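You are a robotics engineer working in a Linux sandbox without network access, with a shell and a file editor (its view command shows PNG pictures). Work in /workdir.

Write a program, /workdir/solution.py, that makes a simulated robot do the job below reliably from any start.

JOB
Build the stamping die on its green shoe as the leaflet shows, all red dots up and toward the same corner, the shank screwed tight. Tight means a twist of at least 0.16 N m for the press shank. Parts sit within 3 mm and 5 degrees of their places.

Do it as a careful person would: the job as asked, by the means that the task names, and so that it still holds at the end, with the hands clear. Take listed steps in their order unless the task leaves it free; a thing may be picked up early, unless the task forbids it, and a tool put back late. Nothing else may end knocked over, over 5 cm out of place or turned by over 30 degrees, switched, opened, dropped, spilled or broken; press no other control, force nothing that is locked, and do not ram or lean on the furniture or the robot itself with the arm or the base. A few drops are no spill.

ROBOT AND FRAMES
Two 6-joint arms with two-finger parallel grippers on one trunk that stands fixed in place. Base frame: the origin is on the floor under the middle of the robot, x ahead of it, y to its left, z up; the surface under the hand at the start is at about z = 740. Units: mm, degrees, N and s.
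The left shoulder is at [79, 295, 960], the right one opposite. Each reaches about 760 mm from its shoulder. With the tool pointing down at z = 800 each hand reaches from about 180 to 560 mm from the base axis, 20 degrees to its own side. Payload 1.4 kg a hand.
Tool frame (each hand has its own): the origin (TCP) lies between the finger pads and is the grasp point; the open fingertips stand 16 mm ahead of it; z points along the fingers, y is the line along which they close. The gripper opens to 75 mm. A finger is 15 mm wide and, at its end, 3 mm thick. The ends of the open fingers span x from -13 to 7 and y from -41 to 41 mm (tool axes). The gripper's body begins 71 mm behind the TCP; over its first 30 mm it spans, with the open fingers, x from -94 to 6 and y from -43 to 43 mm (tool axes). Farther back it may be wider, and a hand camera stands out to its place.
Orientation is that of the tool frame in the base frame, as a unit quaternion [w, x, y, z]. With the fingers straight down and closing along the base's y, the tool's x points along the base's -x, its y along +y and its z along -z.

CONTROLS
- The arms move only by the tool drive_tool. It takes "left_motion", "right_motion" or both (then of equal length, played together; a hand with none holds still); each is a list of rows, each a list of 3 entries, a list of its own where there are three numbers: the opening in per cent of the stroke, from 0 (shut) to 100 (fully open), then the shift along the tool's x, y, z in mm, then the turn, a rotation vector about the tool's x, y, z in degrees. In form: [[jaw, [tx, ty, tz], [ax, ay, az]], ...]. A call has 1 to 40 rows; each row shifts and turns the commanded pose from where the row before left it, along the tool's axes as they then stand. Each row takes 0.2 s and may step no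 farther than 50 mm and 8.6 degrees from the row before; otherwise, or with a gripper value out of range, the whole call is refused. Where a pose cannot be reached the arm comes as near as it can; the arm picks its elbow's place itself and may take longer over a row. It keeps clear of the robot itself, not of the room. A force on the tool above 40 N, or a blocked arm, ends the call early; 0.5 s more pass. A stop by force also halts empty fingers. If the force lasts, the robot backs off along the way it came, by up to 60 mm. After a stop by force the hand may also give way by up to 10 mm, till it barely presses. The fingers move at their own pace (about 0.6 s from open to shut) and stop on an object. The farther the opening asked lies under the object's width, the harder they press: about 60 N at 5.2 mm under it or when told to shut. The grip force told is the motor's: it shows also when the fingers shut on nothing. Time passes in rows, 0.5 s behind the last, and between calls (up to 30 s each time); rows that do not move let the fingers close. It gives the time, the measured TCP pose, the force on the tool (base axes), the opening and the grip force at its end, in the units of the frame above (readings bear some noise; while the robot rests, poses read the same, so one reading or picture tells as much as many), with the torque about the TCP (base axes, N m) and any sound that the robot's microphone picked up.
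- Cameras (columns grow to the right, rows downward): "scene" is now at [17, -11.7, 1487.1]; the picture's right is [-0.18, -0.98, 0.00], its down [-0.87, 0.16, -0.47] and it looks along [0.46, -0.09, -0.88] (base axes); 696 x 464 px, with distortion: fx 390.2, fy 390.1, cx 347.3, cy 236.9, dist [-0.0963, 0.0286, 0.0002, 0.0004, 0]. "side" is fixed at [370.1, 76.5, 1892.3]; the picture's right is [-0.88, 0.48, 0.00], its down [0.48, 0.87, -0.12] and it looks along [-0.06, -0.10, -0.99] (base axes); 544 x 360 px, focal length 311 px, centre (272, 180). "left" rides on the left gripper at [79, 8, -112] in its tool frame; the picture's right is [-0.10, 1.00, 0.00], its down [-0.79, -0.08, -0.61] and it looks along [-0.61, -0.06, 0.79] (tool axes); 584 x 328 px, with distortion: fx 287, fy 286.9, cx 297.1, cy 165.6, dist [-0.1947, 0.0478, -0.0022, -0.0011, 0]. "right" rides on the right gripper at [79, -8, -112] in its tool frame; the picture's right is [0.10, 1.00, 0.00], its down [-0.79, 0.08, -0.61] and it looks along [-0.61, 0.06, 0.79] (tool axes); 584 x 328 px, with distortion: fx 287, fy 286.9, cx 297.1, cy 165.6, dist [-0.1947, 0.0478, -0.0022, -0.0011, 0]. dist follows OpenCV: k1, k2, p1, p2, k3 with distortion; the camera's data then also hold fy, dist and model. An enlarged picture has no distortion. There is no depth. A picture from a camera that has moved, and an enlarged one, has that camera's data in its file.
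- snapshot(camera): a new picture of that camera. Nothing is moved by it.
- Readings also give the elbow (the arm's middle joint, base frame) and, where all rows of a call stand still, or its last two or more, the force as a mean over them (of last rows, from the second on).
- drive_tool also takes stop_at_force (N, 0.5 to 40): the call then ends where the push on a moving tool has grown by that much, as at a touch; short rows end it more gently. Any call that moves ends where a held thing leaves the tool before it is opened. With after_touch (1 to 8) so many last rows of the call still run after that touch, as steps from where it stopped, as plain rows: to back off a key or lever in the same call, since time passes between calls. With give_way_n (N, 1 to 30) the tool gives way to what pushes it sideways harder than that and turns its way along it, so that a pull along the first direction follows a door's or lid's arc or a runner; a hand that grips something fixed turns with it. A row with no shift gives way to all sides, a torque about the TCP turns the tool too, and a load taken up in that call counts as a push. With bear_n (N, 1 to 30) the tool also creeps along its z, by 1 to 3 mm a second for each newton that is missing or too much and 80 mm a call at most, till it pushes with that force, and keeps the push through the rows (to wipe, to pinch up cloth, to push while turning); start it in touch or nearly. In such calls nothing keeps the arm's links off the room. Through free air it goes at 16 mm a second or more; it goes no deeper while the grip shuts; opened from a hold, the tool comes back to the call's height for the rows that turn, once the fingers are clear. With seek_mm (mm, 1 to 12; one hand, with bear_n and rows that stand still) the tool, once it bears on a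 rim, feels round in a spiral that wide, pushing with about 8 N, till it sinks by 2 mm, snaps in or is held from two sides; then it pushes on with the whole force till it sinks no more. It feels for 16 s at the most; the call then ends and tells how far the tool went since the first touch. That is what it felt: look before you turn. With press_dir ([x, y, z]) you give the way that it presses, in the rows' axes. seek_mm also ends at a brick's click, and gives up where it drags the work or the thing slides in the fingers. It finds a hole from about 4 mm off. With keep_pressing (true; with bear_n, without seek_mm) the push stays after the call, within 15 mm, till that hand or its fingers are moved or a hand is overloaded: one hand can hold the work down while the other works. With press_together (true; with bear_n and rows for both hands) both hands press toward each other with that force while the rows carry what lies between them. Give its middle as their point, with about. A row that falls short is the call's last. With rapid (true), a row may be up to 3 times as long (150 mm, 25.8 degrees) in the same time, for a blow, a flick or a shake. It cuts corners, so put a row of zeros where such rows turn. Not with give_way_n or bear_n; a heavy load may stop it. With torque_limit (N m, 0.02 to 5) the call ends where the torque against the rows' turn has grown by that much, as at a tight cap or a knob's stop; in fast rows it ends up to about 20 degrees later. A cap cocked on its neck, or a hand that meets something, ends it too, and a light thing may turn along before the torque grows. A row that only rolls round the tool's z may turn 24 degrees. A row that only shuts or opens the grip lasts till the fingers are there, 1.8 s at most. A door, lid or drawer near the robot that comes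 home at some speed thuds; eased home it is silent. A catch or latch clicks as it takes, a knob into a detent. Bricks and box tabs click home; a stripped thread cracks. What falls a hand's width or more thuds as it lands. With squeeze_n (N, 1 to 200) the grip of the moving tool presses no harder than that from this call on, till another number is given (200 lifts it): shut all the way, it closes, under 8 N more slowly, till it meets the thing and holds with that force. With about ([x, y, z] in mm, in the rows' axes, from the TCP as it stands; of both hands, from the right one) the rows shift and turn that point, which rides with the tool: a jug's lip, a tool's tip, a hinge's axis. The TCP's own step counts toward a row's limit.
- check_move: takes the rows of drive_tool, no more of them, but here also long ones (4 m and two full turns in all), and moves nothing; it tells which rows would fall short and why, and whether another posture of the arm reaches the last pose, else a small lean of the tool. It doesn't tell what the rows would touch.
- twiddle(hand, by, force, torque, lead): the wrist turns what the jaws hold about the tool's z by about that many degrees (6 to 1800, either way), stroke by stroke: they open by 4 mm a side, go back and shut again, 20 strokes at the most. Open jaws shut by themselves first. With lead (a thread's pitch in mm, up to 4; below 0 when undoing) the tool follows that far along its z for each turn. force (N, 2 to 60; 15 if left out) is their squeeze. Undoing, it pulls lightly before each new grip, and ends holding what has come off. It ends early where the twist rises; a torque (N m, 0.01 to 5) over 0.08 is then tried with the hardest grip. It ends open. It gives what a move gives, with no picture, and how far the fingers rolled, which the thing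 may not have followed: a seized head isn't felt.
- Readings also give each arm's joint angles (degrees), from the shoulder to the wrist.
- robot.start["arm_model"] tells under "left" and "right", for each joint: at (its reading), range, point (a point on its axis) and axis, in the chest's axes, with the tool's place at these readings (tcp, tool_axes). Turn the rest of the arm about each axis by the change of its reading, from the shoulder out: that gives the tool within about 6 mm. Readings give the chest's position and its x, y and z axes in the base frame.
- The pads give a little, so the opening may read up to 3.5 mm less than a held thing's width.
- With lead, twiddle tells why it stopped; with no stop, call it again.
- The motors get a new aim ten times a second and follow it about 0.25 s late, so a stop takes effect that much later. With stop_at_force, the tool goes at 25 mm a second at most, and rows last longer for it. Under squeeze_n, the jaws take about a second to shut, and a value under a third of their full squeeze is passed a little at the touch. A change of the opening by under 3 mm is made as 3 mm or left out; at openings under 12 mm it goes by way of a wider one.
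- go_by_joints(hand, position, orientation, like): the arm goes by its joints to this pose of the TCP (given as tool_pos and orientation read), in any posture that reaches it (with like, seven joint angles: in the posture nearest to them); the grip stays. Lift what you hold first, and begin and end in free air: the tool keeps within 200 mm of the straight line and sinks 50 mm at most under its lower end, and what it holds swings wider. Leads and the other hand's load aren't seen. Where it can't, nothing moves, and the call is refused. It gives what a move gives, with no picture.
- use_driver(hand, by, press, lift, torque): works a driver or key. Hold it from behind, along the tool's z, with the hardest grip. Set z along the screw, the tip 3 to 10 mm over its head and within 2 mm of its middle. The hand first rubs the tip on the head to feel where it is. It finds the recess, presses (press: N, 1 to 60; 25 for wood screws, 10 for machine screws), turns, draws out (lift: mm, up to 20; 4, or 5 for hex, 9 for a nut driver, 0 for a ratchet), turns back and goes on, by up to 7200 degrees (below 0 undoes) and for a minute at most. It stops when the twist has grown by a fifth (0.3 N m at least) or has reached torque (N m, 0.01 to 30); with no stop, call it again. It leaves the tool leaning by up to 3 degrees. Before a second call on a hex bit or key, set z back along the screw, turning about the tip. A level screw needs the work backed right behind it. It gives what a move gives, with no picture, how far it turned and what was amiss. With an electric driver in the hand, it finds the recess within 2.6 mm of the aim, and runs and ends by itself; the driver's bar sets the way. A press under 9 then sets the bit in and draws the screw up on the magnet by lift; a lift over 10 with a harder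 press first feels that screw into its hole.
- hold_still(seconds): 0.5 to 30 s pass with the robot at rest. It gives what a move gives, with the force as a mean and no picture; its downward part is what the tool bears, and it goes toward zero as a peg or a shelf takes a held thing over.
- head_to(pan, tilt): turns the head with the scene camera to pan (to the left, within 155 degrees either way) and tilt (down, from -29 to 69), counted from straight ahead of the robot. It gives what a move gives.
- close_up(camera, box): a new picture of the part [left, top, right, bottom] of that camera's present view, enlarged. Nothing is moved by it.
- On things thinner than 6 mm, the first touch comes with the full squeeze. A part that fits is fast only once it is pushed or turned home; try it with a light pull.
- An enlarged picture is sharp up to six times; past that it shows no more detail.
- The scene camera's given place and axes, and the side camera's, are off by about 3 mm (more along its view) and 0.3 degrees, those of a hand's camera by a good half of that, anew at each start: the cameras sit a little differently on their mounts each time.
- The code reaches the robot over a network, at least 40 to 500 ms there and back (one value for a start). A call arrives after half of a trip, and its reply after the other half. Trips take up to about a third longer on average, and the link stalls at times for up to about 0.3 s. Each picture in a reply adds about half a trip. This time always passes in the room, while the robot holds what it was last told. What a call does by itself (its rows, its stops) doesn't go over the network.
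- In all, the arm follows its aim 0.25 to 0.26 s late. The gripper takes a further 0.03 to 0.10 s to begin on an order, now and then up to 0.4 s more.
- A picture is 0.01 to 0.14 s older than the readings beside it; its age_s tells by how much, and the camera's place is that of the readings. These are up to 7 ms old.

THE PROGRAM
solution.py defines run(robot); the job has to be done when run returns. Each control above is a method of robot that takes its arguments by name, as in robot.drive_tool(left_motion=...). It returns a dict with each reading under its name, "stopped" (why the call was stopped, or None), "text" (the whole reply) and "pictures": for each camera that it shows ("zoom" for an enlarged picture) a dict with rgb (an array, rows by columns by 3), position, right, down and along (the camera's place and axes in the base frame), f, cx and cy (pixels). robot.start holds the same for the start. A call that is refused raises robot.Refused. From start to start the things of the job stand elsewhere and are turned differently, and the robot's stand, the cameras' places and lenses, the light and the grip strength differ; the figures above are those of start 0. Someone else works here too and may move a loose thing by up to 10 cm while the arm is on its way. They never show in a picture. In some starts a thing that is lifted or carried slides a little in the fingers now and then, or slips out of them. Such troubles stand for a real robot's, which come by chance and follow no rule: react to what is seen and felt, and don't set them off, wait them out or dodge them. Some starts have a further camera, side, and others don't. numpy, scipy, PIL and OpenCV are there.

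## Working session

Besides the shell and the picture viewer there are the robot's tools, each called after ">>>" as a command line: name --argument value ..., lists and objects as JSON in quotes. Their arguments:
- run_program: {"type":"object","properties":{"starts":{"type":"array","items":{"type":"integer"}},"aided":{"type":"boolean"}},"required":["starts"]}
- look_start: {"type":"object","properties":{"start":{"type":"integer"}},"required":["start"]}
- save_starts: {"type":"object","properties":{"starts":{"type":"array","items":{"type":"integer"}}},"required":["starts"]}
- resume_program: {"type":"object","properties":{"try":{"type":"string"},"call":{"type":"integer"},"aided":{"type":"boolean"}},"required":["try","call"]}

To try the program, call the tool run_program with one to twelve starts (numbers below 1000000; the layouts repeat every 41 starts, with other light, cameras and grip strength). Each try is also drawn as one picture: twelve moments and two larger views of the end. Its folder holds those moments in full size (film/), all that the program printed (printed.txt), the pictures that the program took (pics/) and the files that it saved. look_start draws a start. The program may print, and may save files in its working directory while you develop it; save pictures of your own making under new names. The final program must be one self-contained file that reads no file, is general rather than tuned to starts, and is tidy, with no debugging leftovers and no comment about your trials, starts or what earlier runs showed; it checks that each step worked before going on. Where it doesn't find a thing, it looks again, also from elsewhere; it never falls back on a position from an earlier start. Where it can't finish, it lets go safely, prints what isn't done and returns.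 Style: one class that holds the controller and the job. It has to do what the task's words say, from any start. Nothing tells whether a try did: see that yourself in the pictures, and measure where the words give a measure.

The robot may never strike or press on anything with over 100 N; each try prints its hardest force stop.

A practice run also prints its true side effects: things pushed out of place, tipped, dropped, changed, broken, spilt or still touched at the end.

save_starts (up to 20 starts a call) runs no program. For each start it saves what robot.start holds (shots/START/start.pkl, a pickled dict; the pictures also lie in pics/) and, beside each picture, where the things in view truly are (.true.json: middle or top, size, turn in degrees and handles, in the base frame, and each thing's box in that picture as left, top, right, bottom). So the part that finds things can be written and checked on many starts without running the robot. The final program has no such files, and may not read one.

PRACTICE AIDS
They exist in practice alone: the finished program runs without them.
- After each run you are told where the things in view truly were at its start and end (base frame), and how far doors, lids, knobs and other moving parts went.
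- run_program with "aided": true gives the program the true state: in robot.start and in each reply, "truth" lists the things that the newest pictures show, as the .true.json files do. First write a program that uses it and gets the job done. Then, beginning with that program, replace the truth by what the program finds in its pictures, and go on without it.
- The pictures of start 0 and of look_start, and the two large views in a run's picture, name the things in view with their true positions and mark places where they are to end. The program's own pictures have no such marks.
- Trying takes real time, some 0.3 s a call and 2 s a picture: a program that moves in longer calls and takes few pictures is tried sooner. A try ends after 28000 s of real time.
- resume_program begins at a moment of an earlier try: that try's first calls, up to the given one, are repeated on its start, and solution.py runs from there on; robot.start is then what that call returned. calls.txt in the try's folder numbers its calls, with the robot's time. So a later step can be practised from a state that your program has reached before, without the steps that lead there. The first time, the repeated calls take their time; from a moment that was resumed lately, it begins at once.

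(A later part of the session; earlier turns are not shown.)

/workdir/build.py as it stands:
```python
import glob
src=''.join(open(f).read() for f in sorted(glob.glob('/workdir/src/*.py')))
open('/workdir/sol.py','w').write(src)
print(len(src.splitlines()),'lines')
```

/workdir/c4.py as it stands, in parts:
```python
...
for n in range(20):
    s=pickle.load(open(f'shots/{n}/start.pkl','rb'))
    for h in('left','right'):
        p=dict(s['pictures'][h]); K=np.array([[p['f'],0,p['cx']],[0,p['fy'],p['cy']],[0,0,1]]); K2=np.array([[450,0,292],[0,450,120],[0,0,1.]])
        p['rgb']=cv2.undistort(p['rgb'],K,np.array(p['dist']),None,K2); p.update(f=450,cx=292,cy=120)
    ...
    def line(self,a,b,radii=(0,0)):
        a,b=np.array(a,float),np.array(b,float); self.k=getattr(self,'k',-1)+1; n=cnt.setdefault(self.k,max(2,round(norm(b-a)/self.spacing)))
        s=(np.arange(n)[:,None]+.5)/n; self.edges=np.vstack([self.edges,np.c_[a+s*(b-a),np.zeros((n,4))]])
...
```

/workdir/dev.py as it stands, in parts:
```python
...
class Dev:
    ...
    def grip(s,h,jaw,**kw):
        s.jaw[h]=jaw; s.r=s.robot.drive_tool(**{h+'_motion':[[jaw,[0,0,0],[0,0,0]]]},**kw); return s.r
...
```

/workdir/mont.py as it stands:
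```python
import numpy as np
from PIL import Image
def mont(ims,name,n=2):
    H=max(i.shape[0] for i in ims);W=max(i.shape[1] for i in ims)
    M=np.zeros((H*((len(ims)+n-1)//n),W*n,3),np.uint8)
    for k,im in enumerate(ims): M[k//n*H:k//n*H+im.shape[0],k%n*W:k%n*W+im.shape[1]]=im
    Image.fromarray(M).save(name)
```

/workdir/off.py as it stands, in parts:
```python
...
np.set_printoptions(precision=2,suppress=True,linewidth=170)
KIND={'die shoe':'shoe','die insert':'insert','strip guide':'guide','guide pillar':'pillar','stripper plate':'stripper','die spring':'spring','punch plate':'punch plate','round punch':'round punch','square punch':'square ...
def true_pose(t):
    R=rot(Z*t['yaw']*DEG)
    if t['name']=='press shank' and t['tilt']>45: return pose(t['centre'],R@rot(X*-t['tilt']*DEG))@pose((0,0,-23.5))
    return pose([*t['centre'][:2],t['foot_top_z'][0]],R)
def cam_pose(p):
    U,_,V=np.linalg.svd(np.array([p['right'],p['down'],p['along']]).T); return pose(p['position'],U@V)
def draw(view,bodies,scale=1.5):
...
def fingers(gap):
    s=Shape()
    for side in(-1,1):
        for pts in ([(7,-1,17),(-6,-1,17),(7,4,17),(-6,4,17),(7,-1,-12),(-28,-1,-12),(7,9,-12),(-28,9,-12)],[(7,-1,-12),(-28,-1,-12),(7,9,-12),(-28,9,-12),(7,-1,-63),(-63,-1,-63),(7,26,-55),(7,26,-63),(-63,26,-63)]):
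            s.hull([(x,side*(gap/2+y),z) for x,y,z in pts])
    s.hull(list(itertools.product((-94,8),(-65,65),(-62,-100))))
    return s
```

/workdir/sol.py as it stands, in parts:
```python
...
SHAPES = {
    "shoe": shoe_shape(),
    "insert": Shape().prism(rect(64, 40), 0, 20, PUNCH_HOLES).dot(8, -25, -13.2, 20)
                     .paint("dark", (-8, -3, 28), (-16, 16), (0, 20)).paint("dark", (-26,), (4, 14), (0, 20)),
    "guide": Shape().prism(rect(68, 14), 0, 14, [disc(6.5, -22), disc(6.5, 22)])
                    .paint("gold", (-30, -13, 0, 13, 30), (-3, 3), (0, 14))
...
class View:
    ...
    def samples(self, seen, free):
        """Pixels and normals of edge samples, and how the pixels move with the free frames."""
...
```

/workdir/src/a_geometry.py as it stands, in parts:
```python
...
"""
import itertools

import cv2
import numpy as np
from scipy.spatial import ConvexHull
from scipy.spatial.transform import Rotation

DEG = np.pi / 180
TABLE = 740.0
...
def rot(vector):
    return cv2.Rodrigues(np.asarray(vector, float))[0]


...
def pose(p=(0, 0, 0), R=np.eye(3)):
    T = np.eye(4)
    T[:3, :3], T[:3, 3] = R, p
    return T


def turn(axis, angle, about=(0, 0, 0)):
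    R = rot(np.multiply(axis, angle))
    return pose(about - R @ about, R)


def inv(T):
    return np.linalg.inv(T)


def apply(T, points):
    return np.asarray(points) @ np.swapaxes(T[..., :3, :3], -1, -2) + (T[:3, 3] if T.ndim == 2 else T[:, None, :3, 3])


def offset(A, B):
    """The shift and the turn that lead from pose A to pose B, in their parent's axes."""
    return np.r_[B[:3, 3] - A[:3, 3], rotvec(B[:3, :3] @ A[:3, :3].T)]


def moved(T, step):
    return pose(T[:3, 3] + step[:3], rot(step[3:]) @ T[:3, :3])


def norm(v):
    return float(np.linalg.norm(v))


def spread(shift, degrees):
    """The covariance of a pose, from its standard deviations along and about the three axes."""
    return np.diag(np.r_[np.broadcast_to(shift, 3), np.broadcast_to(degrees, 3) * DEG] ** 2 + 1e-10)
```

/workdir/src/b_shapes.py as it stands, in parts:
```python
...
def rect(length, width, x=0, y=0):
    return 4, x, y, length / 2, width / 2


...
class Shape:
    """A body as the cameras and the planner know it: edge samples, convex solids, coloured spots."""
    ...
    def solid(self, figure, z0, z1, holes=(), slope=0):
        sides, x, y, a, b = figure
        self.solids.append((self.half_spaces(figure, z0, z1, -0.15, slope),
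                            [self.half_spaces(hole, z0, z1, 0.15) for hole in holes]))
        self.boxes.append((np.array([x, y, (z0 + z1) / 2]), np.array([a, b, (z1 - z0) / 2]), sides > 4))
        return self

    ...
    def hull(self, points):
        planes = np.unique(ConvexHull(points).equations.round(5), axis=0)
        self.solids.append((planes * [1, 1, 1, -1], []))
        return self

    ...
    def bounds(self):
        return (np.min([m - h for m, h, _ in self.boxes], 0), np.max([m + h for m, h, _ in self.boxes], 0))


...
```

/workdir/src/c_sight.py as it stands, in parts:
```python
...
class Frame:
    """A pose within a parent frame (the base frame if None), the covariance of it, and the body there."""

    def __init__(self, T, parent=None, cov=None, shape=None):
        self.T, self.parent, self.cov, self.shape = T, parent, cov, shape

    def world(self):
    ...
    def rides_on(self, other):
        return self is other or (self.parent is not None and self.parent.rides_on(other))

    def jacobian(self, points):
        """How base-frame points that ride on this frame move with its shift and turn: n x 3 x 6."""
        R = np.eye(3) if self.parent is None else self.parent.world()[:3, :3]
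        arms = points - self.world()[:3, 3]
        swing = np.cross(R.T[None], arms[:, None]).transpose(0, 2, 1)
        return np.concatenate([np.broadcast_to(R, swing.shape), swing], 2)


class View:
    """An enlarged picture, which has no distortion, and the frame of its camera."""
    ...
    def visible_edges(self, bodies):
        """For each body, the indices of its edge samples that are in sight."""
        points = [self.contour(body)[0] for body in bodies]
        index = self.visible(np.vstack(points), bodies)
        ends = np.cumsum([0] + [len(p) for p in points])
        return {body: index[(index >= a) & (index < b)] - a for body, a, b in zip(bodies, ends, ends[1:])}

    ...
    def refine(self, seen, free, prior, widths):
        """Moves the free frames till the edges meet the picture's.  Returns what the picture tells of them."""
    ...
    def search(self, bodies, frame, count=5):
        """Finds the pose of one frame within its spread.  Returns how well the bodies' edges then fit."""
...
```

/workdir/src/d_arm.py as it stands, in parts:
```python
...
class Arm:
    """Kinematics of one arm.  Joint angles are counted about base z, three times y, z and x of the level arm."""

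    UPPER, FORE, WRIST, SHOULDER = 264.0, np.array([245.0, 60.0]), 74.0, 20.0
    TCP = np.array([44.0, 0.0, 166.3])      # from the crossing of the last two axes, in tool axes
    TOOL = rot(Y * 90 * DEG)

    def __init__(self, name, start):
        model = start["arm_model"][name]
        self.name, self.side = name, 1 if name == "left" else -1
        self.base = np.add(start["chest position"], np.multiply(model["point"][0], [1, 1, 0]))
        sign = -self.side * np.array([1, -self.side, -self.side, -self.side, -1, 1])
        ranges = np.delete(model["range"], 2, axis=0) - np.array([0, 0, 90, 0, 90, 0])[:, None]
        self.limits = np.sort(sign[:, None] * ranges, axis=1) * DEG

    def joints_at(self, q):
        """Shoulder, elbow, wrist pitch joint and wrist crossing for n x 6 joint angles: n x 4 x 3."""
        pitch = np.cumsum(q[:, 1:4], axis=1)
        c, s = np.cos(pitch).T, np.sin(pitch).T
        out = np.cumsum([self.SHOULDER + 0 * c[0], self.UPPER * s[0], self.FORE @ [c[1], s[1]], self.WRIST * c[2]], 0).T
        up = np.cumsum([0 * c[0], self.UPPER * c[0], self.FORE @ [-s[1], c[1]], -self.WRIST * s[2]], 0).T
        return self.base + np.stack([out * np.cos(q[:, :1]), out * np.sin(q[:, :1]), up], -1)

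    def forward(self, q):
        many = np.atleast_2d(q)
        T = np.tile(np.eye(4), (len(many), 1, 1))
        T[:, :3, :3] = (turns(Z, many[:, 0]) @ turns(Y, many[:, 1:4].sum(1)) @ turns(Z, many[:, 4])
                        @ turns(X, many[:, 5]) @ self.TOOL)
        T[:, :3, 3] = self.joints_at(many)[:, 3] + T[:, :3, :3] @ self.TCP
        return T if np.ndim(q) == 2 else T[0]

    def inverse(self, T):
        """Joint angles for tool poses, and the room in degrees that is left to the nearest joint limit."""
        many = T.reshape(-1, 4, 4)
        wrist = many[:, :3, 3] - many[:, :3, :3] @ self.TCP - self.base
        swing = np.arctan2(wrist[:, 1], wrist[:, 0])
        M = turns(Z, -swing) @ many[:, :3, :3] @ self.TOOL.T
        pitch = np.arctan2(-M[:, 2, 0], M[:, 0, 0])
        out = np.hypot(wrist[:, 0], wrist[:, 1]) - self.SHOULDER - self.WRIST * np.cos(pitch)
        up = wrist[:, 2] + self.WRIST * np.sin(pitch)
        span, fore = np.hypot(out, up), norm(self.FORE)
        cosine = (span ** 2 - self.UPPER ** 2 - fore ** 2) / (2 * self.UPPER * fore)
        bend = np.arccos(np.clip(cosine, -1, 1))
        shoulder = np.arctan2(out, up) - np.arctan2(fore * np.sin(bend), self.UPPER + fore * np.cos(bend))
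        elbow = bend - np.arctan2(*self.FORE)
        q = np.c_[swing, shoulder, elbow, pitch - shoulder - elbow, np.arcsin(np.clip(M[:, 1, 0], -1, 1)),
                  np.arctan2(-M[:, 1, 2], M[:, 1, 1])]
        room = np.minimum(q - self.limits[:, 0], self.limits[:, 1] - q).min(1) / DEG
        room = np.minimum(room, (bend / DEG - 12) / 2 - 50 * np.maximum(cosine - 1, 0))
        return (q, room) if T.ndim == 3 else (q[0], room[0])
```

View /workdir/start0/pics/000_side.png

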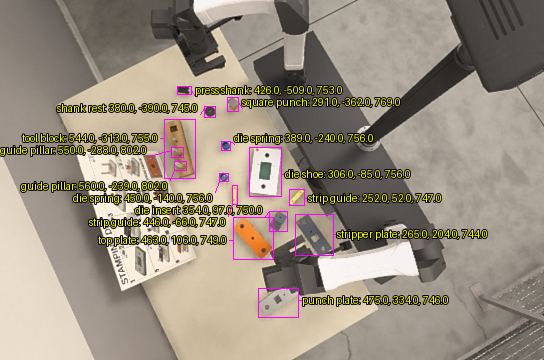

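```bash
cd /workdir && python3 - <<'E'
import re
s=open('src/d_arm.py').read()
s=s.replace('''    """Kinematics of one arm.  Joint angles are counted about base z, three times y, z and x of the level arm."""
''','''    """Kinematics of one arm, and an estimate of how its true pose differs from its readings.

    Joint angles are counted about base z, three times y, then z and x of the level arm.  The errors are
    a fixed offset and a changing slack for each joint, and a shift and a tilt of the arm's base.
    """
''')
s=s.replace('''    TOOL = rot(Y * 90 * DEG)
''','''    TOOL = rot(Y * 90 * DEG)
    SLACK = np.array([0.2, 0.2, 0.25, 0.4, 0.4, 0.4]) * DEG
''')
s=s.replace('''axis=1) * DEG

    def joints_at''','''axis=1) * DEG
        self.errors = np.zeros(18)
        self.cov = np.diag(np.r_[np.full(6, 2.2 * DEG), self.SLACK, np.full(3, 9.0), np.full(3, 0.6 * DEG)] ** 2)
        self.tool = Frame(np.eye(4))
        self.camera = Frame(None, self.tool, spread(1.7, 0.02))
        self.fingers = Frame(np.eye(4), self.tool)
        self.q = self.aim = self.held = None
        self.gap = self.jaw = 75.0

    def joints_at''')
s=s.replace('''    def inverse(self, T):
        """Joint angles for tool poses, and the room in degrees that is left to the nearest joint limit."""''','''    def inverse(self, T, offsets=0):
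        """Joint readings for tool poses, and the room in degrees that is left to the nearest joint limit."""''')
s=s.replace('''M[:, 1, 1])]
        room = np.minimum(q - self.limits[:, 0], self.limits[:, 1] - q).min(1) / DEG
        room = np.minimum(room, (bend / DEG - 12) / 2 - 50 * np.maximum(cosine - 1, 0))
        return (q, room) if T.ndim == 3 else (q[0], room[0])
''','''M[:, 1, 1])] - offsets
        room = np.minimum(q - self.limits[:, 0], self.limits[:, 1] - q).min(1) / DEG
        stretch = np.minimum(bend, q[:, 2] + np.arctan2(*self.FORE)) / DEG
        room = np.minimum(room, (stretch - 12) / 2 - 50 * np.maximum(cosine - 1, 0))
        return (q, room) if T.ndim == 3 else (q[0], room[0])

    def stand(self, errors):
        return moved(pose(self.base), errors[12:]) @ pose(-self.base)

    def placed(self, q, errors=None):
        """Where the tool truly is at these joint readings."""
        errors = self.errors if errors is None else errors
        return self.stand(errors) @ self.forward(q + errors[:6] + errors[6:12])

    def solve(self, T):
        """The joint readings at which the tool truly is at these poses, and the room left."""
        return self.inverse(inv(self.stand(self.errors)) @ T, self.errors[:6] + self.errors[6:12])

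    def read(self, reply):
        w, *v = reply[self.name + "_orientation"]
        self.q = self.inverse(pose(reply[self.name + "_tool_pos"], Rotation.from_quat([*v, w]).as_matrix()))[0]
        self.gap = reply[self.name + "_finger_gap"]
        self.tool.T = self.placed(self.q)

    def expect(self):
        """Forgets part of the slack before a new look, and gives the tool its pose and covariance."""
        keep = np.r_[np.ones(6), np.full(6, 0.5), np.ones(6)]
        self.errors = self.errors * keep
        self.cov = self.cov * np.outer(keep, keep) + np.diag((1 - keep ** 2) * np.tile(self.SLACK, 3) ** 2)
        self.tool.T = self.placed(self.q)
        self.flow = np.array([offset(self.tool.T, self.placed(self.q, self.errors + step)) * 1e5
                              for step in np.eye(18) * 1e-5]).T
        self.tool.cov = self.flow @ self.cov @ self.flow.T + spread(0.1, 0.01)

    def learn(self, cov):
        """Takes in that the tool has been seen at its frame's pose, with this covariance."""
        gain = self.cov @ self.flow.T @ np.linalg.inv(self.tool.cov)
        for _ in range(3):
            self.errors = self.errors + gain @ offset(self.placed(self.q), self.tool.T)
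        self.cov = self.cov - gain @ (self.tool.cov - cov) @ gain.T
''')
open('src/d_arm.py','w').write(s)

s=open('src/c_sight.py').read()
s=s.replace('''    def __init__(self, T, parent=None, cov=None, shape=None):
        self.T, self.parent, self.cov, self.shape = T, parent, cov, shape
''','''    def __init__(self, T, parent=None, cov=None, kind=None):
        self.T, self.parent, self.cov, self.kind = T, parent, cov, kind
        self.shape = SHAPES.get(kind)
        self.seat = None                    # once built in: where in the parent it belongs
''')
open('src/c_sight.py','w').write(s)
s=open('src/a_geometry.py').read()
s=s.replace("import itertools\n","import functools\nimport itertools\n")
s=s.replace('''def norm(v):''','''def raised(T, height):
    return pose((0, 0, height)) @ T


def norm(v):''')
open('src/a_geometry.py','w').write(s)
E
cat > src/e_hand.py <<'E'

# ----------------------------------------------------------------------------------- hand

# A finger's cross-sections: z, least x, greatest x, thickness.
FINGER = np.array([(16, -5, 7, 3), (-12, -26, 7.4, 7), (-55, -54, 7.4, 24), (-62, -58, 7.4, 24)])
LENS = np.array([79.0, 0.0, -112.0])


def finger_sections(heights):
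    return np.c_[heights, np.transpose([np.interp(-heights, -FINGER[:, 0], column) for column in FINGER.T[1:]])]


def hand_shape(gap):
    """The gripper as its camera sees it."""
    shape = Shape().hull(list(itertools.product((-94, 8), (-65, 65), (-62, -100))))
    for side in (-1, 1):
        for pair in (FINGER[:2], FINGER[1:]):
            shape.hull([(x, side * (gap / 2 + y), z + 0.5) for z, least, most, thick in pair
                        for x in (least - 1, most + 0.5) for y in (-0.7, thick + 1)])
        for a, b in (((5, 0, 15.3), (-2.5, 0, 15.3)), ((-7.2, 0, 13), (-21.4, 0, -5)), ((-21.4, 0, -5), (-40.2, 0, -35)),
                     ((7.4, 2.27, 12), (7.4, 5.84, -8)), ((7.4, 7.1, -14), (7.4, 21.7, -49))):
            shape.line(*[(x, side * (gap / 2 + y), z) for x, y, z in (a, b)])
    return shape


@functools.lru_cache(None)
def hand_balls(*gaps):
    """Balls (x, y, z, radius) that cover the gripper, its camera and the wrist at these openings."""
    balls = []
    for z, least, most, thick in finger_sections(np.array([16, 13, 9, 4, -2, -9, -18, -28, -40, -52.0])):
        xs = np.linspace(least, most, 3 + (z < 10) + (z < -10))
        for y in (min(gaps) / 2, max(gaps) / 2 + thick):
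            balls += [(x, side * y, z, min(3, (16 - z) / 12)) for x in xs for side in (-1, 1)]
    balls += [(x, y, -67, 8) for x in np.linspace(-88, 2, 8) for y in np.linspace(-58, 58, 10)]
    balls += [(x, y, -88, 18) for x in np.linspace(-80, -8, 4) for y in np.linspace(-45, 45, 5)]
    balls += [(86, 0, -121, 27), (55, 0, -125, 17), (28, 0, -125, 17)]
    balls += [(-44, 0, z, 44) for z in (-115, -140, -166, -195)]
    return np.array(balls)


# Per kind: the ways to close on it (axis, width, heights of the grip), and the turns that leave it the same.
HALF_TURN = [np.eye(4), turn(Z, np.pi)]
ANY_TURN = [turn(Z, k * 15 * DEG) for k in range(24)]
HOLDS = {
    "insert": ([(Y, 40, (12, 15, 17)), (X, 64, (12, 15, 17))], [np.eye(4)]),
    "guide": ([(X, 68, (7, 9)), (Y, 14, (7, 9))], HALF_TURN),
    "pillar": ([(Y, 16, (75, 92))], ANY_TURN),
    "stripper": ([(Y, 56, (4.5, 6, 7.5))], [np.eye(4)]),
    "spring": ([(Y, 28, (16, 21))], ANY_TURN),
    "punch plate": ([(Y, 56, (5, 7, 9))], [np.eye(4)]),
    "round punch": ([(Y, 13, (53.5, 55, 56.5))], ANY_TURN),
    "square punch": ([(Y, 30, (53.5, 55, 56.5)), (X, 27, (53.5, 55, 56.5))], HALF_TURN),
    "top plate": ([(Y, 56, (8, 11))], HALF_TURN),
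    "shank": ([(Y, 24, (33, 38))], ANY_TURN),
}


def opening(width, margin):
    return min(75.0, width + 2 * margin)


@functools.lru_cache(None)
def grips(kind):
    """The grips on a part: poses of the tool in the part's frame, widths, and costs for a poor hold."""
    shape, found = SHAPES[kind], []
    pad = np.array(list(itertools.product(np.arange(-6, 7, 1.5), (0,), np.arange(-12, 16, 1.5))))
    ways, symmetries = HOLDS[kind]
    signs = (1,) if len(symmetries) > 1 else (1, -1)
    for (axis, width, heights), sign in itertools.product(ways, signs):
        balls = hand_balls(opening(width, 6))
        for height, angle, depth in itertools.product(heights, np.arange(-135, 136, 7.5), (2, 8, 13)):
            along = rot(axis * angle * DEG) @ -Z
            G = pose(height * Z - depth * along, np.c_[np.cross(sign * axis, along), sign * axis, along])
            touching = np.mean(shape.distance(apply(G, pad + Y * (width / 2 - 1.2))) < 0)
            room = shape.distance(apply(G, balls[:, :3])) - balls[:, 3]
            if touching > 0.1 and room.min() > 1.5:
                foot = apply(inv(G), np.zeros(3)) - LENS
                unseen = np.arctan2(-foot[0], foot[2]) < 12 * DEG
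                found.append((G, width, 0.15 / touching + 10 * unseen))
    return [np.array(column) for column in zip(*found)]

E
cat > src/f_builder.py <<'E'

# ------------------------------------------------------------------------------------ job

# Kind, what it is aimed at, its seat there, and how far it goes in from the first touch.
STEPS = [
    ("insert", "shoe", (0, 0, 14), 10),
    ("guide", "shoe", (0, -29, 24), 10),
    ("guide", "shoe", (0, 29, 24), 10),
    ("pillar", "shoe", (-58, 0, 5), 19),
    ("pillar", "shoe", (58, 0, 5), 19),
    ("stripper", "shoe", (0, 0, 38), 79),
    ("spring", "shoe", (-58, 0, 46), 71),
    ("spring", "shoe", (58, 0, 46), 71),
    ("punch plate", "shoe", (0, 0, 78), 39),
    ("round punch", "punch plate", (-16, 0, -37), 49),
    ("square punch", "punch plate", (12, 0, -37), 49),
    ("top plate", "shoe", (0, 0, 90), 27),
]
ON_TABLE = spread((4, 4, 0.2), (0.05, 0.05, 3))
IN_FINGERS = spread((2.5, 0.4, 2.5), (0.7, 4, 0.7))
IN_DIE = spread((0.5, 0.5, 0.3), (0.3, 0.3, 0.5))


class Setback(Exception):
    """A step didn't work out; the scene has to be looked at again."""


class DieBuilder:
    def __init__(self, robot):
        self.robot, self.reply = robot, robot.start
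        self.lenses = robot.start["pictures"]
        self.arms = [Arm(name, robot.start) for name in ("right", "left")]
        self.right, self.left = self.arms
        self.things = []
        self.mount = Frame(pose((0, 0, 0)))
        self.mount.shape = Shape().solid(rect(400, 830, -48), 850, 897)
        self.take(robot.start)
        for arm in self.arms:
            arm.aim = arm.q
            arm.camera.T = inv(arm.forward(arm.q)) @ camera_pose(self.lenses[arm.name])

    # ---------------------------------------------------------------- moving

    def take(self, reply):
        self.reply = reply
        for arm in self.arms:
            arm.read(reply)
        return reply

    def drive(self, arm, rows, **options):
        """Plays rows of shift and turn.  Tells whether they ran to their end."""
        motion = [[arm.jaw / 0.75, list(row[:3]), list(row[3:] / DEG)] for row in rows]
        self.take(self.robot.drive_tool(**{arm.name + "_motion": motion}, **options))
        if self.reply["stopped"]:
            arm.aim = arm.q
        return not self.reply["stopped"]

    def set_jaw(self, arm, gap, **options):
        arm.jaw = float(gap)
        self.drive(arm, [np.zeros(6)], **options)

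    def follow(self, arm, path, speed, **options):
        """Moves along a dense path of joint readings, easing in and out."""
        poses = arm.forward(path)
        turning = Rotation.from_matrix(poses[1:, :3, :3] @ poses[:-1, :3, :3].transpose(0, 2, 1)).magnitude()
        effort = np.max([np.linalg.norm(np.diff(poses[:, :3, 3], axis=0), axis=1) / (0.2 * speed),
                         turning / (7 * DEG), np.abs(np.diff(path, axis=0)).max(1) / (8 * DEG)], 0)
        progress = np.r_[0, np.cumsum(effort + 1e-6)]
        count = int(np.ceil(progress[-1] + min(3, 2 * progress[-1])))
        pace = np.minimum(np.minimum(np.arange(count), np.arange(count)[::-1]) + 1, 4)
        marks = np.r_[0, np.cumsum(pace)] / pace.sum() * progress[-1]
        poses = arm.forward(np.transpose([np.interp(marks, progress, joint) for joint in path.T]))
        rows = [offset(np.eye(4), step) for step in inv(poses[:-1]) @ poses[1:]]
        arm.aim = path[-1]
        return all(self.drive(arm, rows[k:k + 40], **options) for k in range(0, count, 40))

    def slide(self, arm, goal, speed=60, pressing=False, **options):
        """Moves the tool on a straight line; while it is `pressing`, from where it was last told to be."""
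        start = arm.aim if pressing else arm.q
        T = arm.placed(start)
        step = offset(T, goal)
        path, room = arm.solve(np.array([moved(T, s * step) for s in np.linspace(0, 1, 12)]))
        if room[-1] < -3:
            raise Setback("out of reach")
        return self.follow(arm, path, speed, **options)

    def clearance(self, arm, path, gaps, ignore=(), load=None):
        """For each set of joint readings, the free space round the hand, the forearm and the load."""
        balls = hand_balls(*gaps)
        if load is not None:
            points = apply(load.T, load.shape.edges[::3, :3])
            balls = np.vstack([balls, np.c_[points, np.abs(load.shape.edges[::3, 6])]])
        joints = apply(arm.stand(arm.errors), arm.joints_at(path + arm.errors[:6]))
        forearm = np.stack([joints[:, 2] + s * (joints[:, 1] - joints[:, 2]) for s in (0, 0.2, 0.4, 0.6)], 1)
        points = np.concatenate([apply(arm.placed(path), balls[:, :3]), forearm], 1)
        radii = np.r_[balls[:, 3], np.full(4, 50)]
        free = np.minimum(points[..., 2] - TABLE - radii, 40)
        reach = radii.max() + 40
        least, most = points.min((0, 1)) - reach, points.max((0, 1)) + reach
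        for body in (*self.things, self.mount):
            if body is load or body in ignore:
                continue
            low, high = body.extent()
            if (low < most).all() and (high > least).all():
                near = (np.abs(points - (low + high) / 2) - (high - low) / 2).max(-1) - radii < free
                distance = body.shape.distance(apply(inv(body.world()), points[near]))
                free[near] = np.minimum(free[near], distance - np.broadcast_to(radii, near.shape)[near])
        return free.min(1)

    def lifted(self, arm, q, height):
        """The joint readings with the tool at this height at least, drawn in or out if it has to be."""
        T = arm.placed(q)
        if height <= T[2, 3]:
            return q
        inward = (arm.base - T[:3, 3]) * [1, 1, 0]
        shifts = [inward / norm(inward) * s + Z * (height - T[2, 3]) for s in (0, 15, -15, 30, -30, 60, -60, 100)]
        options, room = arm.solve(np.array([pose(shift) @ T for shift in shifts]))
        best = np.argmax(np.minimum(room, 2))
        return np.clip(options[best], *arm.limits.T)

    def travel(self, arm, goal):
        """Goes to these joint readings over the things on the table."""
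        gaps = (round(arm.gap), round(max(arm.gap, arm.jaw)))
        floor = min(arm.placed(q)[2, 3] for q in (arm.q, goal))
        best = (-np.inf, None)
        for height in np.arange(floor if arm.held else max(floor, TABLE + 160), TABLE + 340, 25):
            corners = [arm.q, self.lifted(arm, arm.q, height), self.lifted(arm, goal, height), goal]
            path = np.vstack([np.linspace(a, b, int(np.abs(b - a).max() / (1.5 * DEG)) + 2)
                              for a, b in zip(corners, corners[1:])])
            free = self.clearance(arm, path, gaps, load=arm.held)
            gone = np.r_[0, np.cumsum(np.linalg.norm(np.diff(arm.placed(path)[:, :3, 3], axis=0), axis=1))]
            wanted = np.minimum(25, np.minimum(free[0] - 2 + 0.2 * gone, free[-1] - 2 + 0.2 * (gone[-1] - gone)))
            best = max(best, ((free - wanted).min(), path), key=lambda option: option[0])
            if best[0] >= 0:
                break
        if not self.follow(arm, best[1], 170 if arm.held else 220):
            raise Setback("stopped on the way")

    def park(self, arm):
        self.travel(arm, np.array([85 * arm.side, -10, 25, 70, 0, 0]) * DEG)

    # --------------------------------------------------------------- looking

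    def close_up(self, name, camera, points, blockers, most=3.0):
        """An enlarged picture that shows these points."""
        lens = self.lenses[name]
        size = np.array(lens["rgb"].shape[1::-1])
        local = apply(inv(camera.world()), points)
        rays = np.clip(local[:, :2] / np.maximum(local[:, 2:], 1), -1.4, 1.4)
        square = np.minimum((rays ** 2).sum(1, keepdims=True), 2)
        k1, k2 = lens.get("dist", (0, 0))[:2]
        pixels = rays * (1 + k1 * square + k2 * square ** 2) * lens["f"] + [lens["cx"], lens["cy"]]
        low, high = np.clip(pixels.min(0), 0, size), np.clip(pixels.max(0), 0, size)
        half = size / 2 * np.clip(((high - low) / size).max(), 1 / most, 1)
        middle = np.clip((low + high) / 2, half, size - half)
        box = [int(v) for v in (*(middle - half), *(middle + half))]
        picture = self.take(self.robot.close_up(camera=name, box=box))["pictures"]["zoom"]
        return View(picture, camera, blockers)

    def hand_view(self, arm, points):
        arm.fingers.shape = hand_shape(arm.gap)
        return self.close_up(arm.name, arm.camera, points, [arm.fingers, *self.things])

    def find_fingers(self, arm):
        """Measures where the hand's camera sits, by the outline of the open fingers."""
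        view = self.hand_view(arm, apply(arm.tool.T, list(itertools.product((-40, 8), (-50, 50), (-30, 20)))))
        view.blockers, arm.fingers.shape.solids = [], []
        start = arm.camera.T
        if view.search([arm.fingers], arm.camera) < 0.5:
            arm.camera.T = start

    def look(self, arm, anchor, focus=None):
        """Measures a thing, all that is built on it, the held part and the tool in one picture."""
        arm.expect()
        tool, held = arm.tool, arm.held
        carry = np.vstack([tool.jacobian(anchor.T[None, :3, 3])[0], np.eye(6)[3:]])
        own, wide = anchor.cov, anchor.cov + carry @ tool.cov @ carry.T
        margin = 6 + 2.5 * np.sqrt(np.diag(wide)[:3].max())
        points = [(focus or anchor).corners(margin)] + ([held.corners(6)] if held else [])
        view = self.hand_view(arm, np.vstack(points))
        bodies = [body for body in self.things if body.rides_on(anchor)]
        free = [tool, *bodies] + ([held] if held else [])
        before = [frame.T for frame in free]
        prior = [frame.T if frame.seat is None else frame.seat for frame in free]
        hold = view.search([held], held) if held else 1
        anchor.cov = wide
        support = view.search(bodies, anchor)
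        anchor.cov = own
        self.view, self.scores = view, (support, hold)
        if support < 0.4 or hold < 0.3:
            for frame, T in zip(free, before):
                frame.T = T
            return False
        information = view.refine(view.visible_edges(free[1:]), free, prior, (3, 5, 3, 3))
        posterior = np.linalg.inv(information + block_diag(*[np.linalg.inv(frame.cov) for frame in free]))
        arm.learn(posterior[:6, :6])
        k = 6 * free.index(anchor)
        anchor.cov = posterior[k:k + 6, k:k + 6] + spread((1, 1, 0.03), (0.01, 0.01, 0.5))
        return True

    # -------------------------------------------------------------- planning

    def strain(self, arm, poses, widths, lift, margin, part, careful=True):
        """What it costs to have the tool at each pose and `lift` above it; infinite where it can't be."""
        cost = np.full(len(poses), np.inf)
        tilt = np.arccos(np.clip(-poses[:, 2, 2], -1, 1)) / DEG
        index = np.flatnonzero((tilt < 62) & (np.abs(poses[:, 2, 1]) < 0.14))
        if len(index):
            q, room = arm.solve(poses[index])
            room = np.minimum(room, arm.solve(raised(poses[index], lift))[1])
            index, q, room = index[room > 2], q[room > 2], room[room > 2]
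            cost[index] = (tilt[index] / 40) ** 2 + 3 * np.maximum(1 - room / 14, 0) ** 2
            for width in set(widths[index]) if careful else ():
                same = widths[index] == width
                free = self.clearance(arm, q[same], (width, opening(width, margin)), [part])
                cost[index[same]] += np.where(free > 0.6, 2 * np.maximum(1 - free / 3, 0) ** 2, np.inf)
        return cost

    def grip_costs(self, arm, part, T, lift, margin, careful=True, among=None):
        """For each grip on the part at pose T: its least cost, and the part's like pose that has it."""
        holds, widths, _ = grips(part.kind)
        alike = T @ np.array(HOLDS[part.kind][1])
        index = np.arange(len(holds)) if among is None else np.flatnonzero(among)
        poses = (alike[None] @ holds[index, None]).reshape(-1, 4, 4)
        costs = np.full((len(holds), len(alike)), np.inf)
        costs[index] = self.strain(arm, poses, np.repeat(widths[index], len(alike)), lift, margin, part,
                                   careful).reshape(-1, len(alike))
        return costs.min(1), alike[costs.argmin(1)]

    def plan(self, arm, part, start, goal, depth, careful=True):
        """The cheapest way to bring a part from one pose to another in one grip."""
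        holds, widths, costs = grips(part.kind)
        picking, starts = self.grip_costs(arm, part, start, 50, 5, careful)
        placing, goals = self.grip_costs(arm, part, goal, depth + 15, 3, careful, np.isfinite(picking))
        total = costs + picking + placing
        k = np.argmin(total)
        return SimpleNamespace(cost=total[k], arm=arm, part=part, grip=holds[k], width=widths[k],
                               start=starts[k], goal=goals[k])

    # -------------------------------------------------------------- handling

    def pick(self, plan):
        arm, part = plan.arm, plan.part
        part.T = plan.start

        def above(height):
            return raised(part.T @ plan.grip, height)

        rim = part.extent()[1][2] - apply(above(0), hand_balls(plan.width)[:6, :3])[:, 2].min()
        arm.jaw = 75.0
        self.travel(arm, arm.solve(above(rim + 25))[0])
        if not self.look(arm, part):
            raise Setback(f"the {part.kind} isn't where it was")
        arm.jaw = opening(plan.width, 6)
        self.slide(arm, above(rim + 4))
        if not self.look(arm, part):
            raise Setback(f"the {part.kind} isn't where it was")
        if not self.slide(arm, above(0), stop_at_force=15):
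            raise Setback(f"the fingers met something at the {part.kind}")
        for _ in range(3):
            if not self.look(arm, part) or norm(offset(arm.tool.T, above(0)) * [1, 1, 1, 40, 40, 40]) < 1.2:
                break
            self.slide(arm, above(0))
        self.set_jaw(arm, 0)
        if abs(arm.gap + 1.5 - plan.width) > 3.5:
            raise Setback(f"the fingers missed the {part.kind}")
        inside = inv(arm.tool.T) @ part.T
        miss = offset(inv(plan.grip), inside) * [1, 0, 1, 0, 1, 0]
        part.T, part.parent, part.cov, arm.held = moved(inv(plan.grip), miss), arm.tool, IN_FINGERS, part
        self.slide(arm, raised(arm.tool.T, 40))

    def insert(self, arm, anchor, host, seat, depth):
        part = arm.held

        def above(height):
            return raised(host.world() @ seat, height) @ inv(part.T)

        def error():
            return offset(host.world() @ seat, part.world())

        self.travel(arm, arm.solve(above(depth + 15))[0])
        self.look(arm, anchor, host)
        for _ in range(6):
            self.slide(arm, above(depth + 2))
            self.look(arm, anchor, host)
            self.note("servo", error())
            if norm(error()[:2]) < 0.3 and norm(error()[3:]) < 0.6 * DEG:
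                break
        self.slide(arm, raised(arm.tool.T, depth - 4 - error()[2]), 20)
        self.look(arm, anchor, host)
        self.note("entered", error())
        if error()[2] < depth - 2:
            self.slide(arm, above(-1.5), 40, pressing=True, stop_at_force=15)
            self.look(arm, anchor, host)
            self.note("down", error())
        self.set_jaw(arm, min(75, arm.gap + 8))
        part.T, part.parent, part.cov, arm.held = seat_in(anchor, host, seat), anchor, spread(2, 2), None
        self.slide(arm, raised(arm.tool.T, 35))
        self.look(arm, anchor, host)
        self.note("left", error())
        part.seat, part.cov = seat_in(anchor, host, seat), IN_DIE

    def find(self, kind):
        return [thing for thing in self.things if thing.kind == kind]

    def build(self):
        shoe = self.find("shoe")[0]
        for kind, aim, place, depth in STEPS:
            host = self.find(aim)[0]
            plans = [self.plan(self.right, part, part.T, host.world() @ pose(place), depth)
                     for part in self.find(kind) if part.seat is None]
            plan = min(plans, key=lambda plan: plan.cost)
            self.note("plan", kind, plan.cost)
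            if not np.isfinite(plan.cost):
                return
            seat = inv(host.world()) @ plan.goal
            self.pick(plan)
            self.insert(self.right, shoe, host, seat, depth)

    def note(self, *what):
        pass


def seat_in(anchor, host, seat):
    return seat if host is anchor else host.seat @ seat


def camera_pose(picture):
    axes = np.transpose([picture["right"], picture["down"], picture["along"]])
    return pose(picture["position"], Rotation.from_matrix(axes).as_matrix())


def run(robot):
    DieBuilder(robot).build()
E
python3 - <<'E'
s=open('/workdir/src/c_sight.py').read()
s=s.replace('''    def jacobian(self, points):''','''    def corners(self, margin=0):
        low, high = self.shape.bounds()
        return apply(self.world(), list(itertools.product(*zip(low - margin, high + margin))))

    def extent(self):
        corners = self.corners()
        return corners.min(0), corners.max(0)

    def jacobian(self, points):''')
open('/workdir/src/c_sight.py','w').write(s)
s=open('/workdir/src/a_geometry.py').read()
s=s.replace("import itertools\n","import itertools\nfrom types import SimpleNamespace\n").replace("from scipy.spatial import ConvexHull\n","from scipy.linalg import block_diag\nfrom scipy.spatial import ConvexHull\n")
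open('/workdir/src/a_geometry.py','w').write(s)
E
python3 build.py
cat > t1.py <<'E'
from off import *
import json,glob,sys
class R: pass
def world(n):
    r=R(); r.start=pickle.load(open(f'shots/{n}/start.pkl','rb')); b=DieBuilder(r); seen={}
    for f in glob.glob(f'shots/{n}/pics/*.true.json'):
        for t in json.load(open(f))['things']: seen[(t['name'],tuple(t['centre']))]=t
    b.things=[Frame(true_pose(t),cov=ON_TABLE,kind=KIND[t['name']]) for t in seen.values() if t['name']!='leaflet']
    return b
if __name__=='__main__':
  t=time.time()
  for k in HOLDS: print(k,len(grips(k)[0]),end='; ')
  print(time.time()-t)
  for n in range(20):
    b=world(n); shoe=b.find('shoe')[0]; out=[]; t=time.time()
    for kind,aim,place,depth in STEPS+[('shank','rest',(0,0,3),7)]:
        if not b.find(aim): out.append('none'); continue
        host=b.find(aim)[0]; goal=host.world()@pose(place)
        P=[b.plan(b.right,p,p.T,goal,depth) for p in b.find(kind) if p.seat is None]
        if not P: out.append('   none  '); continue
        p=min(P,key=lambda p:p.cost); tilt=np.degrees(np.arctan2(-(p.grip[:3,0])[2],-p.grip[2,2]))
        out.append(f'{p.cost:4.1f}/{tilt:3.0f}'+('*' if kind=='guide' and p.width<20 else ' ') if p.cost<99 else '   --    ')
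        p.part.T=p.part.seat=inv(shoe.T)@goal; p.part.parent=shoe
    print(f'{n:2d}',*out,f'{time.time()-t:.0f}s')
E
python3 t1.py
```

```text
984 lines
insert 1332; guide 443; pillar 220; stripper 452; spring 222; punch plate 440; round punch 332; square punch 666; top plate 137; shank 220; 0.7614755630493164
 0  0.9/  7   0.5/ -7   0.6/ -0   0.3/ -0   0.3/ -7   2.3/ 23   0.3/ -0   0.3/ -0     --      1.3/ -7   0.7/ -0   2.6/-15     --     5s
 1    --      1.2/ 15   1.2/ 23   0.3/ -0   1.0/ 23     --      1.5/ 30     --        --      1.5/ -7   1.6/ 23     --        --     2s
 2  0.7/ -0   0.5/ -7   0.5/ -7   0.3/ -0   0.3/ -0     --      0.3/ -0   0.3/ -0     --      1.3/ -7   3.5/ 38   0.3/ -0   3.1/-45  5s
 3  0.7/ -0   0.6/ -0   0.6/  7   0.3/ -0   0.3/ -0   1.3/  7   0.3/ -0   2.1/ 38   0.6/  7   1.3/ -7   0.7/ -0   2.7/-30  none 3s
 4  0.7/ -0   0.6/  7   0.5/ -7   0.3/ -0   0.6/-15   1.3/  7   0.3/ -0   0.3/ -0   0.6/ -0   2.0/-15     --      1.6/ 30     --     4s
 5  0.7/ -0   0.5/ -7   1.3/-15   0.7/-15   1.1/ 23   1.3/  7   0.3/ -0   0.3/ -0   0.6/ -0   2.8/-23   0.7/ -0   3.1/ 38     --     3s
 6  0.7/ -0   0.5/ -7   1.7/-30   0.3/ -0   0.3/ -0   1.3/  7   0.3/ -0   1.2/ 23   1.8/ 30   1.3/ -7   0.7/ -0   0.4/  7   4.5/-53  4s
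 7  1.0/-15   0.6/  7   0.8/ -7   0.3/ -0   0.3/ -0   1.3/  7   0.3/ -0   0.3/ -0   0.9/ 15   1.3/ -7   0.7/ -0   0.7/ 15     --     5s
 8  0.7/ -0   0.8/ -7   0.6/ -7   0.3/ -0   0.3/ -0   1.3/  7   0.3/ -0   0.3/ -0     --      1.3/ -7   1.1/ 15     --      3.2/-53  5s
 9  0.7/ -0   0.5/ -7   0.6/ -0   0.3/ -0   0.3/ -0   1.7/ 15   0.3/ -0   0.3/ -0     --      1.3/ -7   0.9/  7     --        --     6s
10  0.7/ -0   0.6/  7   0.6/ -0   0.3/ -0   0.3/ -0   2.3/ 23   0.3/ -0   0.3/ -0   2.0/ 23   1.3/ -7   0.7/ -0   4.4/ 45   3.3/-53  5s
11  1.1/ 15   0.5/ -7   1.7/ 30   0.5/-15   1.0/-15   2.5/ 23   0.3/ -7   0.3/ -0   3.5/ 45   2.9/-30   0.9/  7     --        --     3s
12  0.7/ -0   0.6/  7   0.8/  7   0.3/ -0   0.3/ -0     --      0.3/ -0   2.1/ 38     --      1.3/ -7   0.7/ -0     --        --     4s
13    --      0.6/  7   0.6/ -7   0.3/ -0   0.3/ -0     --      0.3/ -7   1.6/-30     --      1.3/ -7   3.6/ 38   3.2/ 38     --     4s
14  0.7/ -0   0.5/ -7     --      0.3/ -0   0.3/ -0     --      0.3/ -0   0.4/ -7     --      1.3/ -7     --        --      3.0/ 53  5s
15  0.7/ -0   0.6/  7   1.0/ -7   0.6/ -7   0.9/ 23   1.3/  7   0.3/ -0   0.3/ -0   0.6/ -0   3.0/-30   2.5/ 23   0.6/ 15   3.0/ 53  4s
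16  0.8/ -0   0.6/  7   2.7/ 30   0.3/ -7   0.3/ -0   2.2/ 15   0.8/ -7   0.8/-15     --      1.9/ 15   1.9/ -7     --        --     3s
17  0.7/ -0   0.5/ -7   0.5/ -7   0.3/ -0   0.3/ -0     --      0.3/ -0   0.3/ -0   0.6/  7   1.3/ -7   0.9/  7   2.5/ 30     --     5s
18    --      0.5/ -7   0.5/ -7   0.3/ -0   0.3/ -0     --      0.3/ -0   0.3/ -0     --      1.3/ -7   1.6/ 23   1.5/ 23   3.2/-53  5s
19  0.7/ -0   2.7/ 30     --      0.9/ 23   1.3/-23     --      0.3/ -0   0.3/ -7   3.9/ 45   3.0/ 30   2.5/ 30   3.9/ 45   3.1/-45  3s
```

```bash
cd /workdir && cat > devb.py <<'E'
import sys,time,traceback
sys.path.insert(0,'/workdir')
import sol
from sol import *
import pickle
np.set_printoptions(precision=2,suppress=True,linewidth=170)
KIND={'die shoe':'shoe','die insert':'insert','strip guide':'guide','guide pillar':'pillar','stripper plate':'stripper','die spring':'spring','punch plate':'punch plate','round punch':'round punch','square punch':'square punch','top plate':'top plate','press shank':'shank','shank rest':'rest','tool block':'block','leaflet':'leaflet'}
def true_pose(t):
    R=rot(Z*t['yaw']*DEG)
    if t['name']=='press shank' and t['tilt']>45: return pose(t['centre'],R@rot(X*-t['tilt']*DEG))@pose((0,0,-23.5))
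    return pose([*t['centre'][:2],t['foot_top_z'][0]],R)
def draw(view,bodies,scale=1.5):
    im=cv2.resize(view.rgb,None,fx=scale,fy=scale,interpolation=cv2.INTER_CUBIC)
    seen=view.visible_edges(bodies)
    if sum(map(len,seen.values())):
      for p in view.samples(seen,[])[0]: cv2.circle(im,tuple(np.round((p*scale+(scale-1)/2)*16).astype(int)),12,(0,255,0),-1,cv2.LINE_AA,4)
    return im
def f6(e): return '['+' '.join(f'{v:.2f}' for v in e[:3])+' | '+' '.join(f'{v/DEG:.2f}' for v in e[3:])+']'
class Dev(DieBuilder):
    def __init__(s,robot):
        s.log=open('log.txt','w'); s.n=0; s.t0=time.time(); super().__init__(robot)
    def note(s,*w):
        print(f"{s.reply['t']:6.1f}",*[f6(x) if isinstance(x,np.ndarray) and x.shape==(6,) else f'{x:.2f}' if isinstance(x,float) else x for x in w],file=s.log,flush=True)
    def drive(s,arm,rows,**o):
        aim=arm.aim; ok=super().drive(arm,rows,**o); h=arm.name; r=s.reply
        s.note('   .',h[0],len(rows),'miss',offset(arm.placed(aim),arm.tool.T),'F',r[h+'_wrist_force'],'gap',r[h+'_finger_gap'],r[h+'_gripper_force'],r['stopped'] or '',*(l for l in r['text'].split('\n') if 'sound' in l or 'hear' in l))
        return ok
    def look(s,arm,anchor,focus=None):
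        T0=arm.tool.T; A0=anchor.T; H0=arm.held.T if arm.held else None
        ok=super().look(arm,anchor,focus); s.n+=1
        s.note('  look',s.n,anchor.kind,np.array(s.scores),'f',round(s.view.f),'rel',offset(inv(A0)@T0,inv(anchor.T)@arm.tool.T),*(('held',offset(H0,arm.held.T)) if arm.held else ()))
        cv2.imwrite(f'look{s.n:03d}.jpg',draw(s.view,[b for b in s.things if b.rides_on(anchor) or b is arm.held])[...,::-1])
        return ok
    def truth_survey(s):
        seen={}
        for t in s.robot.start['truth']+s.robot.snapshot(camera='scene')['truth']: seen[(t['name'],tuple(t['centre']))]=t
        s.things=[Frame(true_pose(t),cov=ON_TABLE,kind=KIND[t['name']]) for t in seen.values() if t['name']!='leaflet']
E
cat > solution.py <<'E'
import sys
sys.path.insert(0,'/workdir')
from devb import *
def run(robot):
    b=Dev(robot)
    for a in b.arms:
        T=a.camera.T; b.find_fingers(a); b.note('mount',offset(T,a.camera.T))
    for a in b.arms: b.park(a)
    b.truth_survey()
    shoe=b.find('shoe')[0]; a=b.right
    for k,(back,h) in enumerate(((0,200),(60,170),(-60,150))):
        c=shoe.T[:3,3]; out=(c-a.base)*[1,1,0]; sw=np.arctan2(out[1],out[0])
        T=pose(c+Z*h-out/norm(out)*20,rot(Z*(sw+back*DEG))@rot(Y*170*DEG))
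        b.travel(a,a.solve(T)[0]); b.look(a,shoe); b.note(a.errors[:6]/DEG*1.0,a.errors[12:])
    try: b.build()
    except Setback as e: b.note('SETBACK',e)
    b.note('real',time.time()-b.t0)
E
```

```text
(no output)
```

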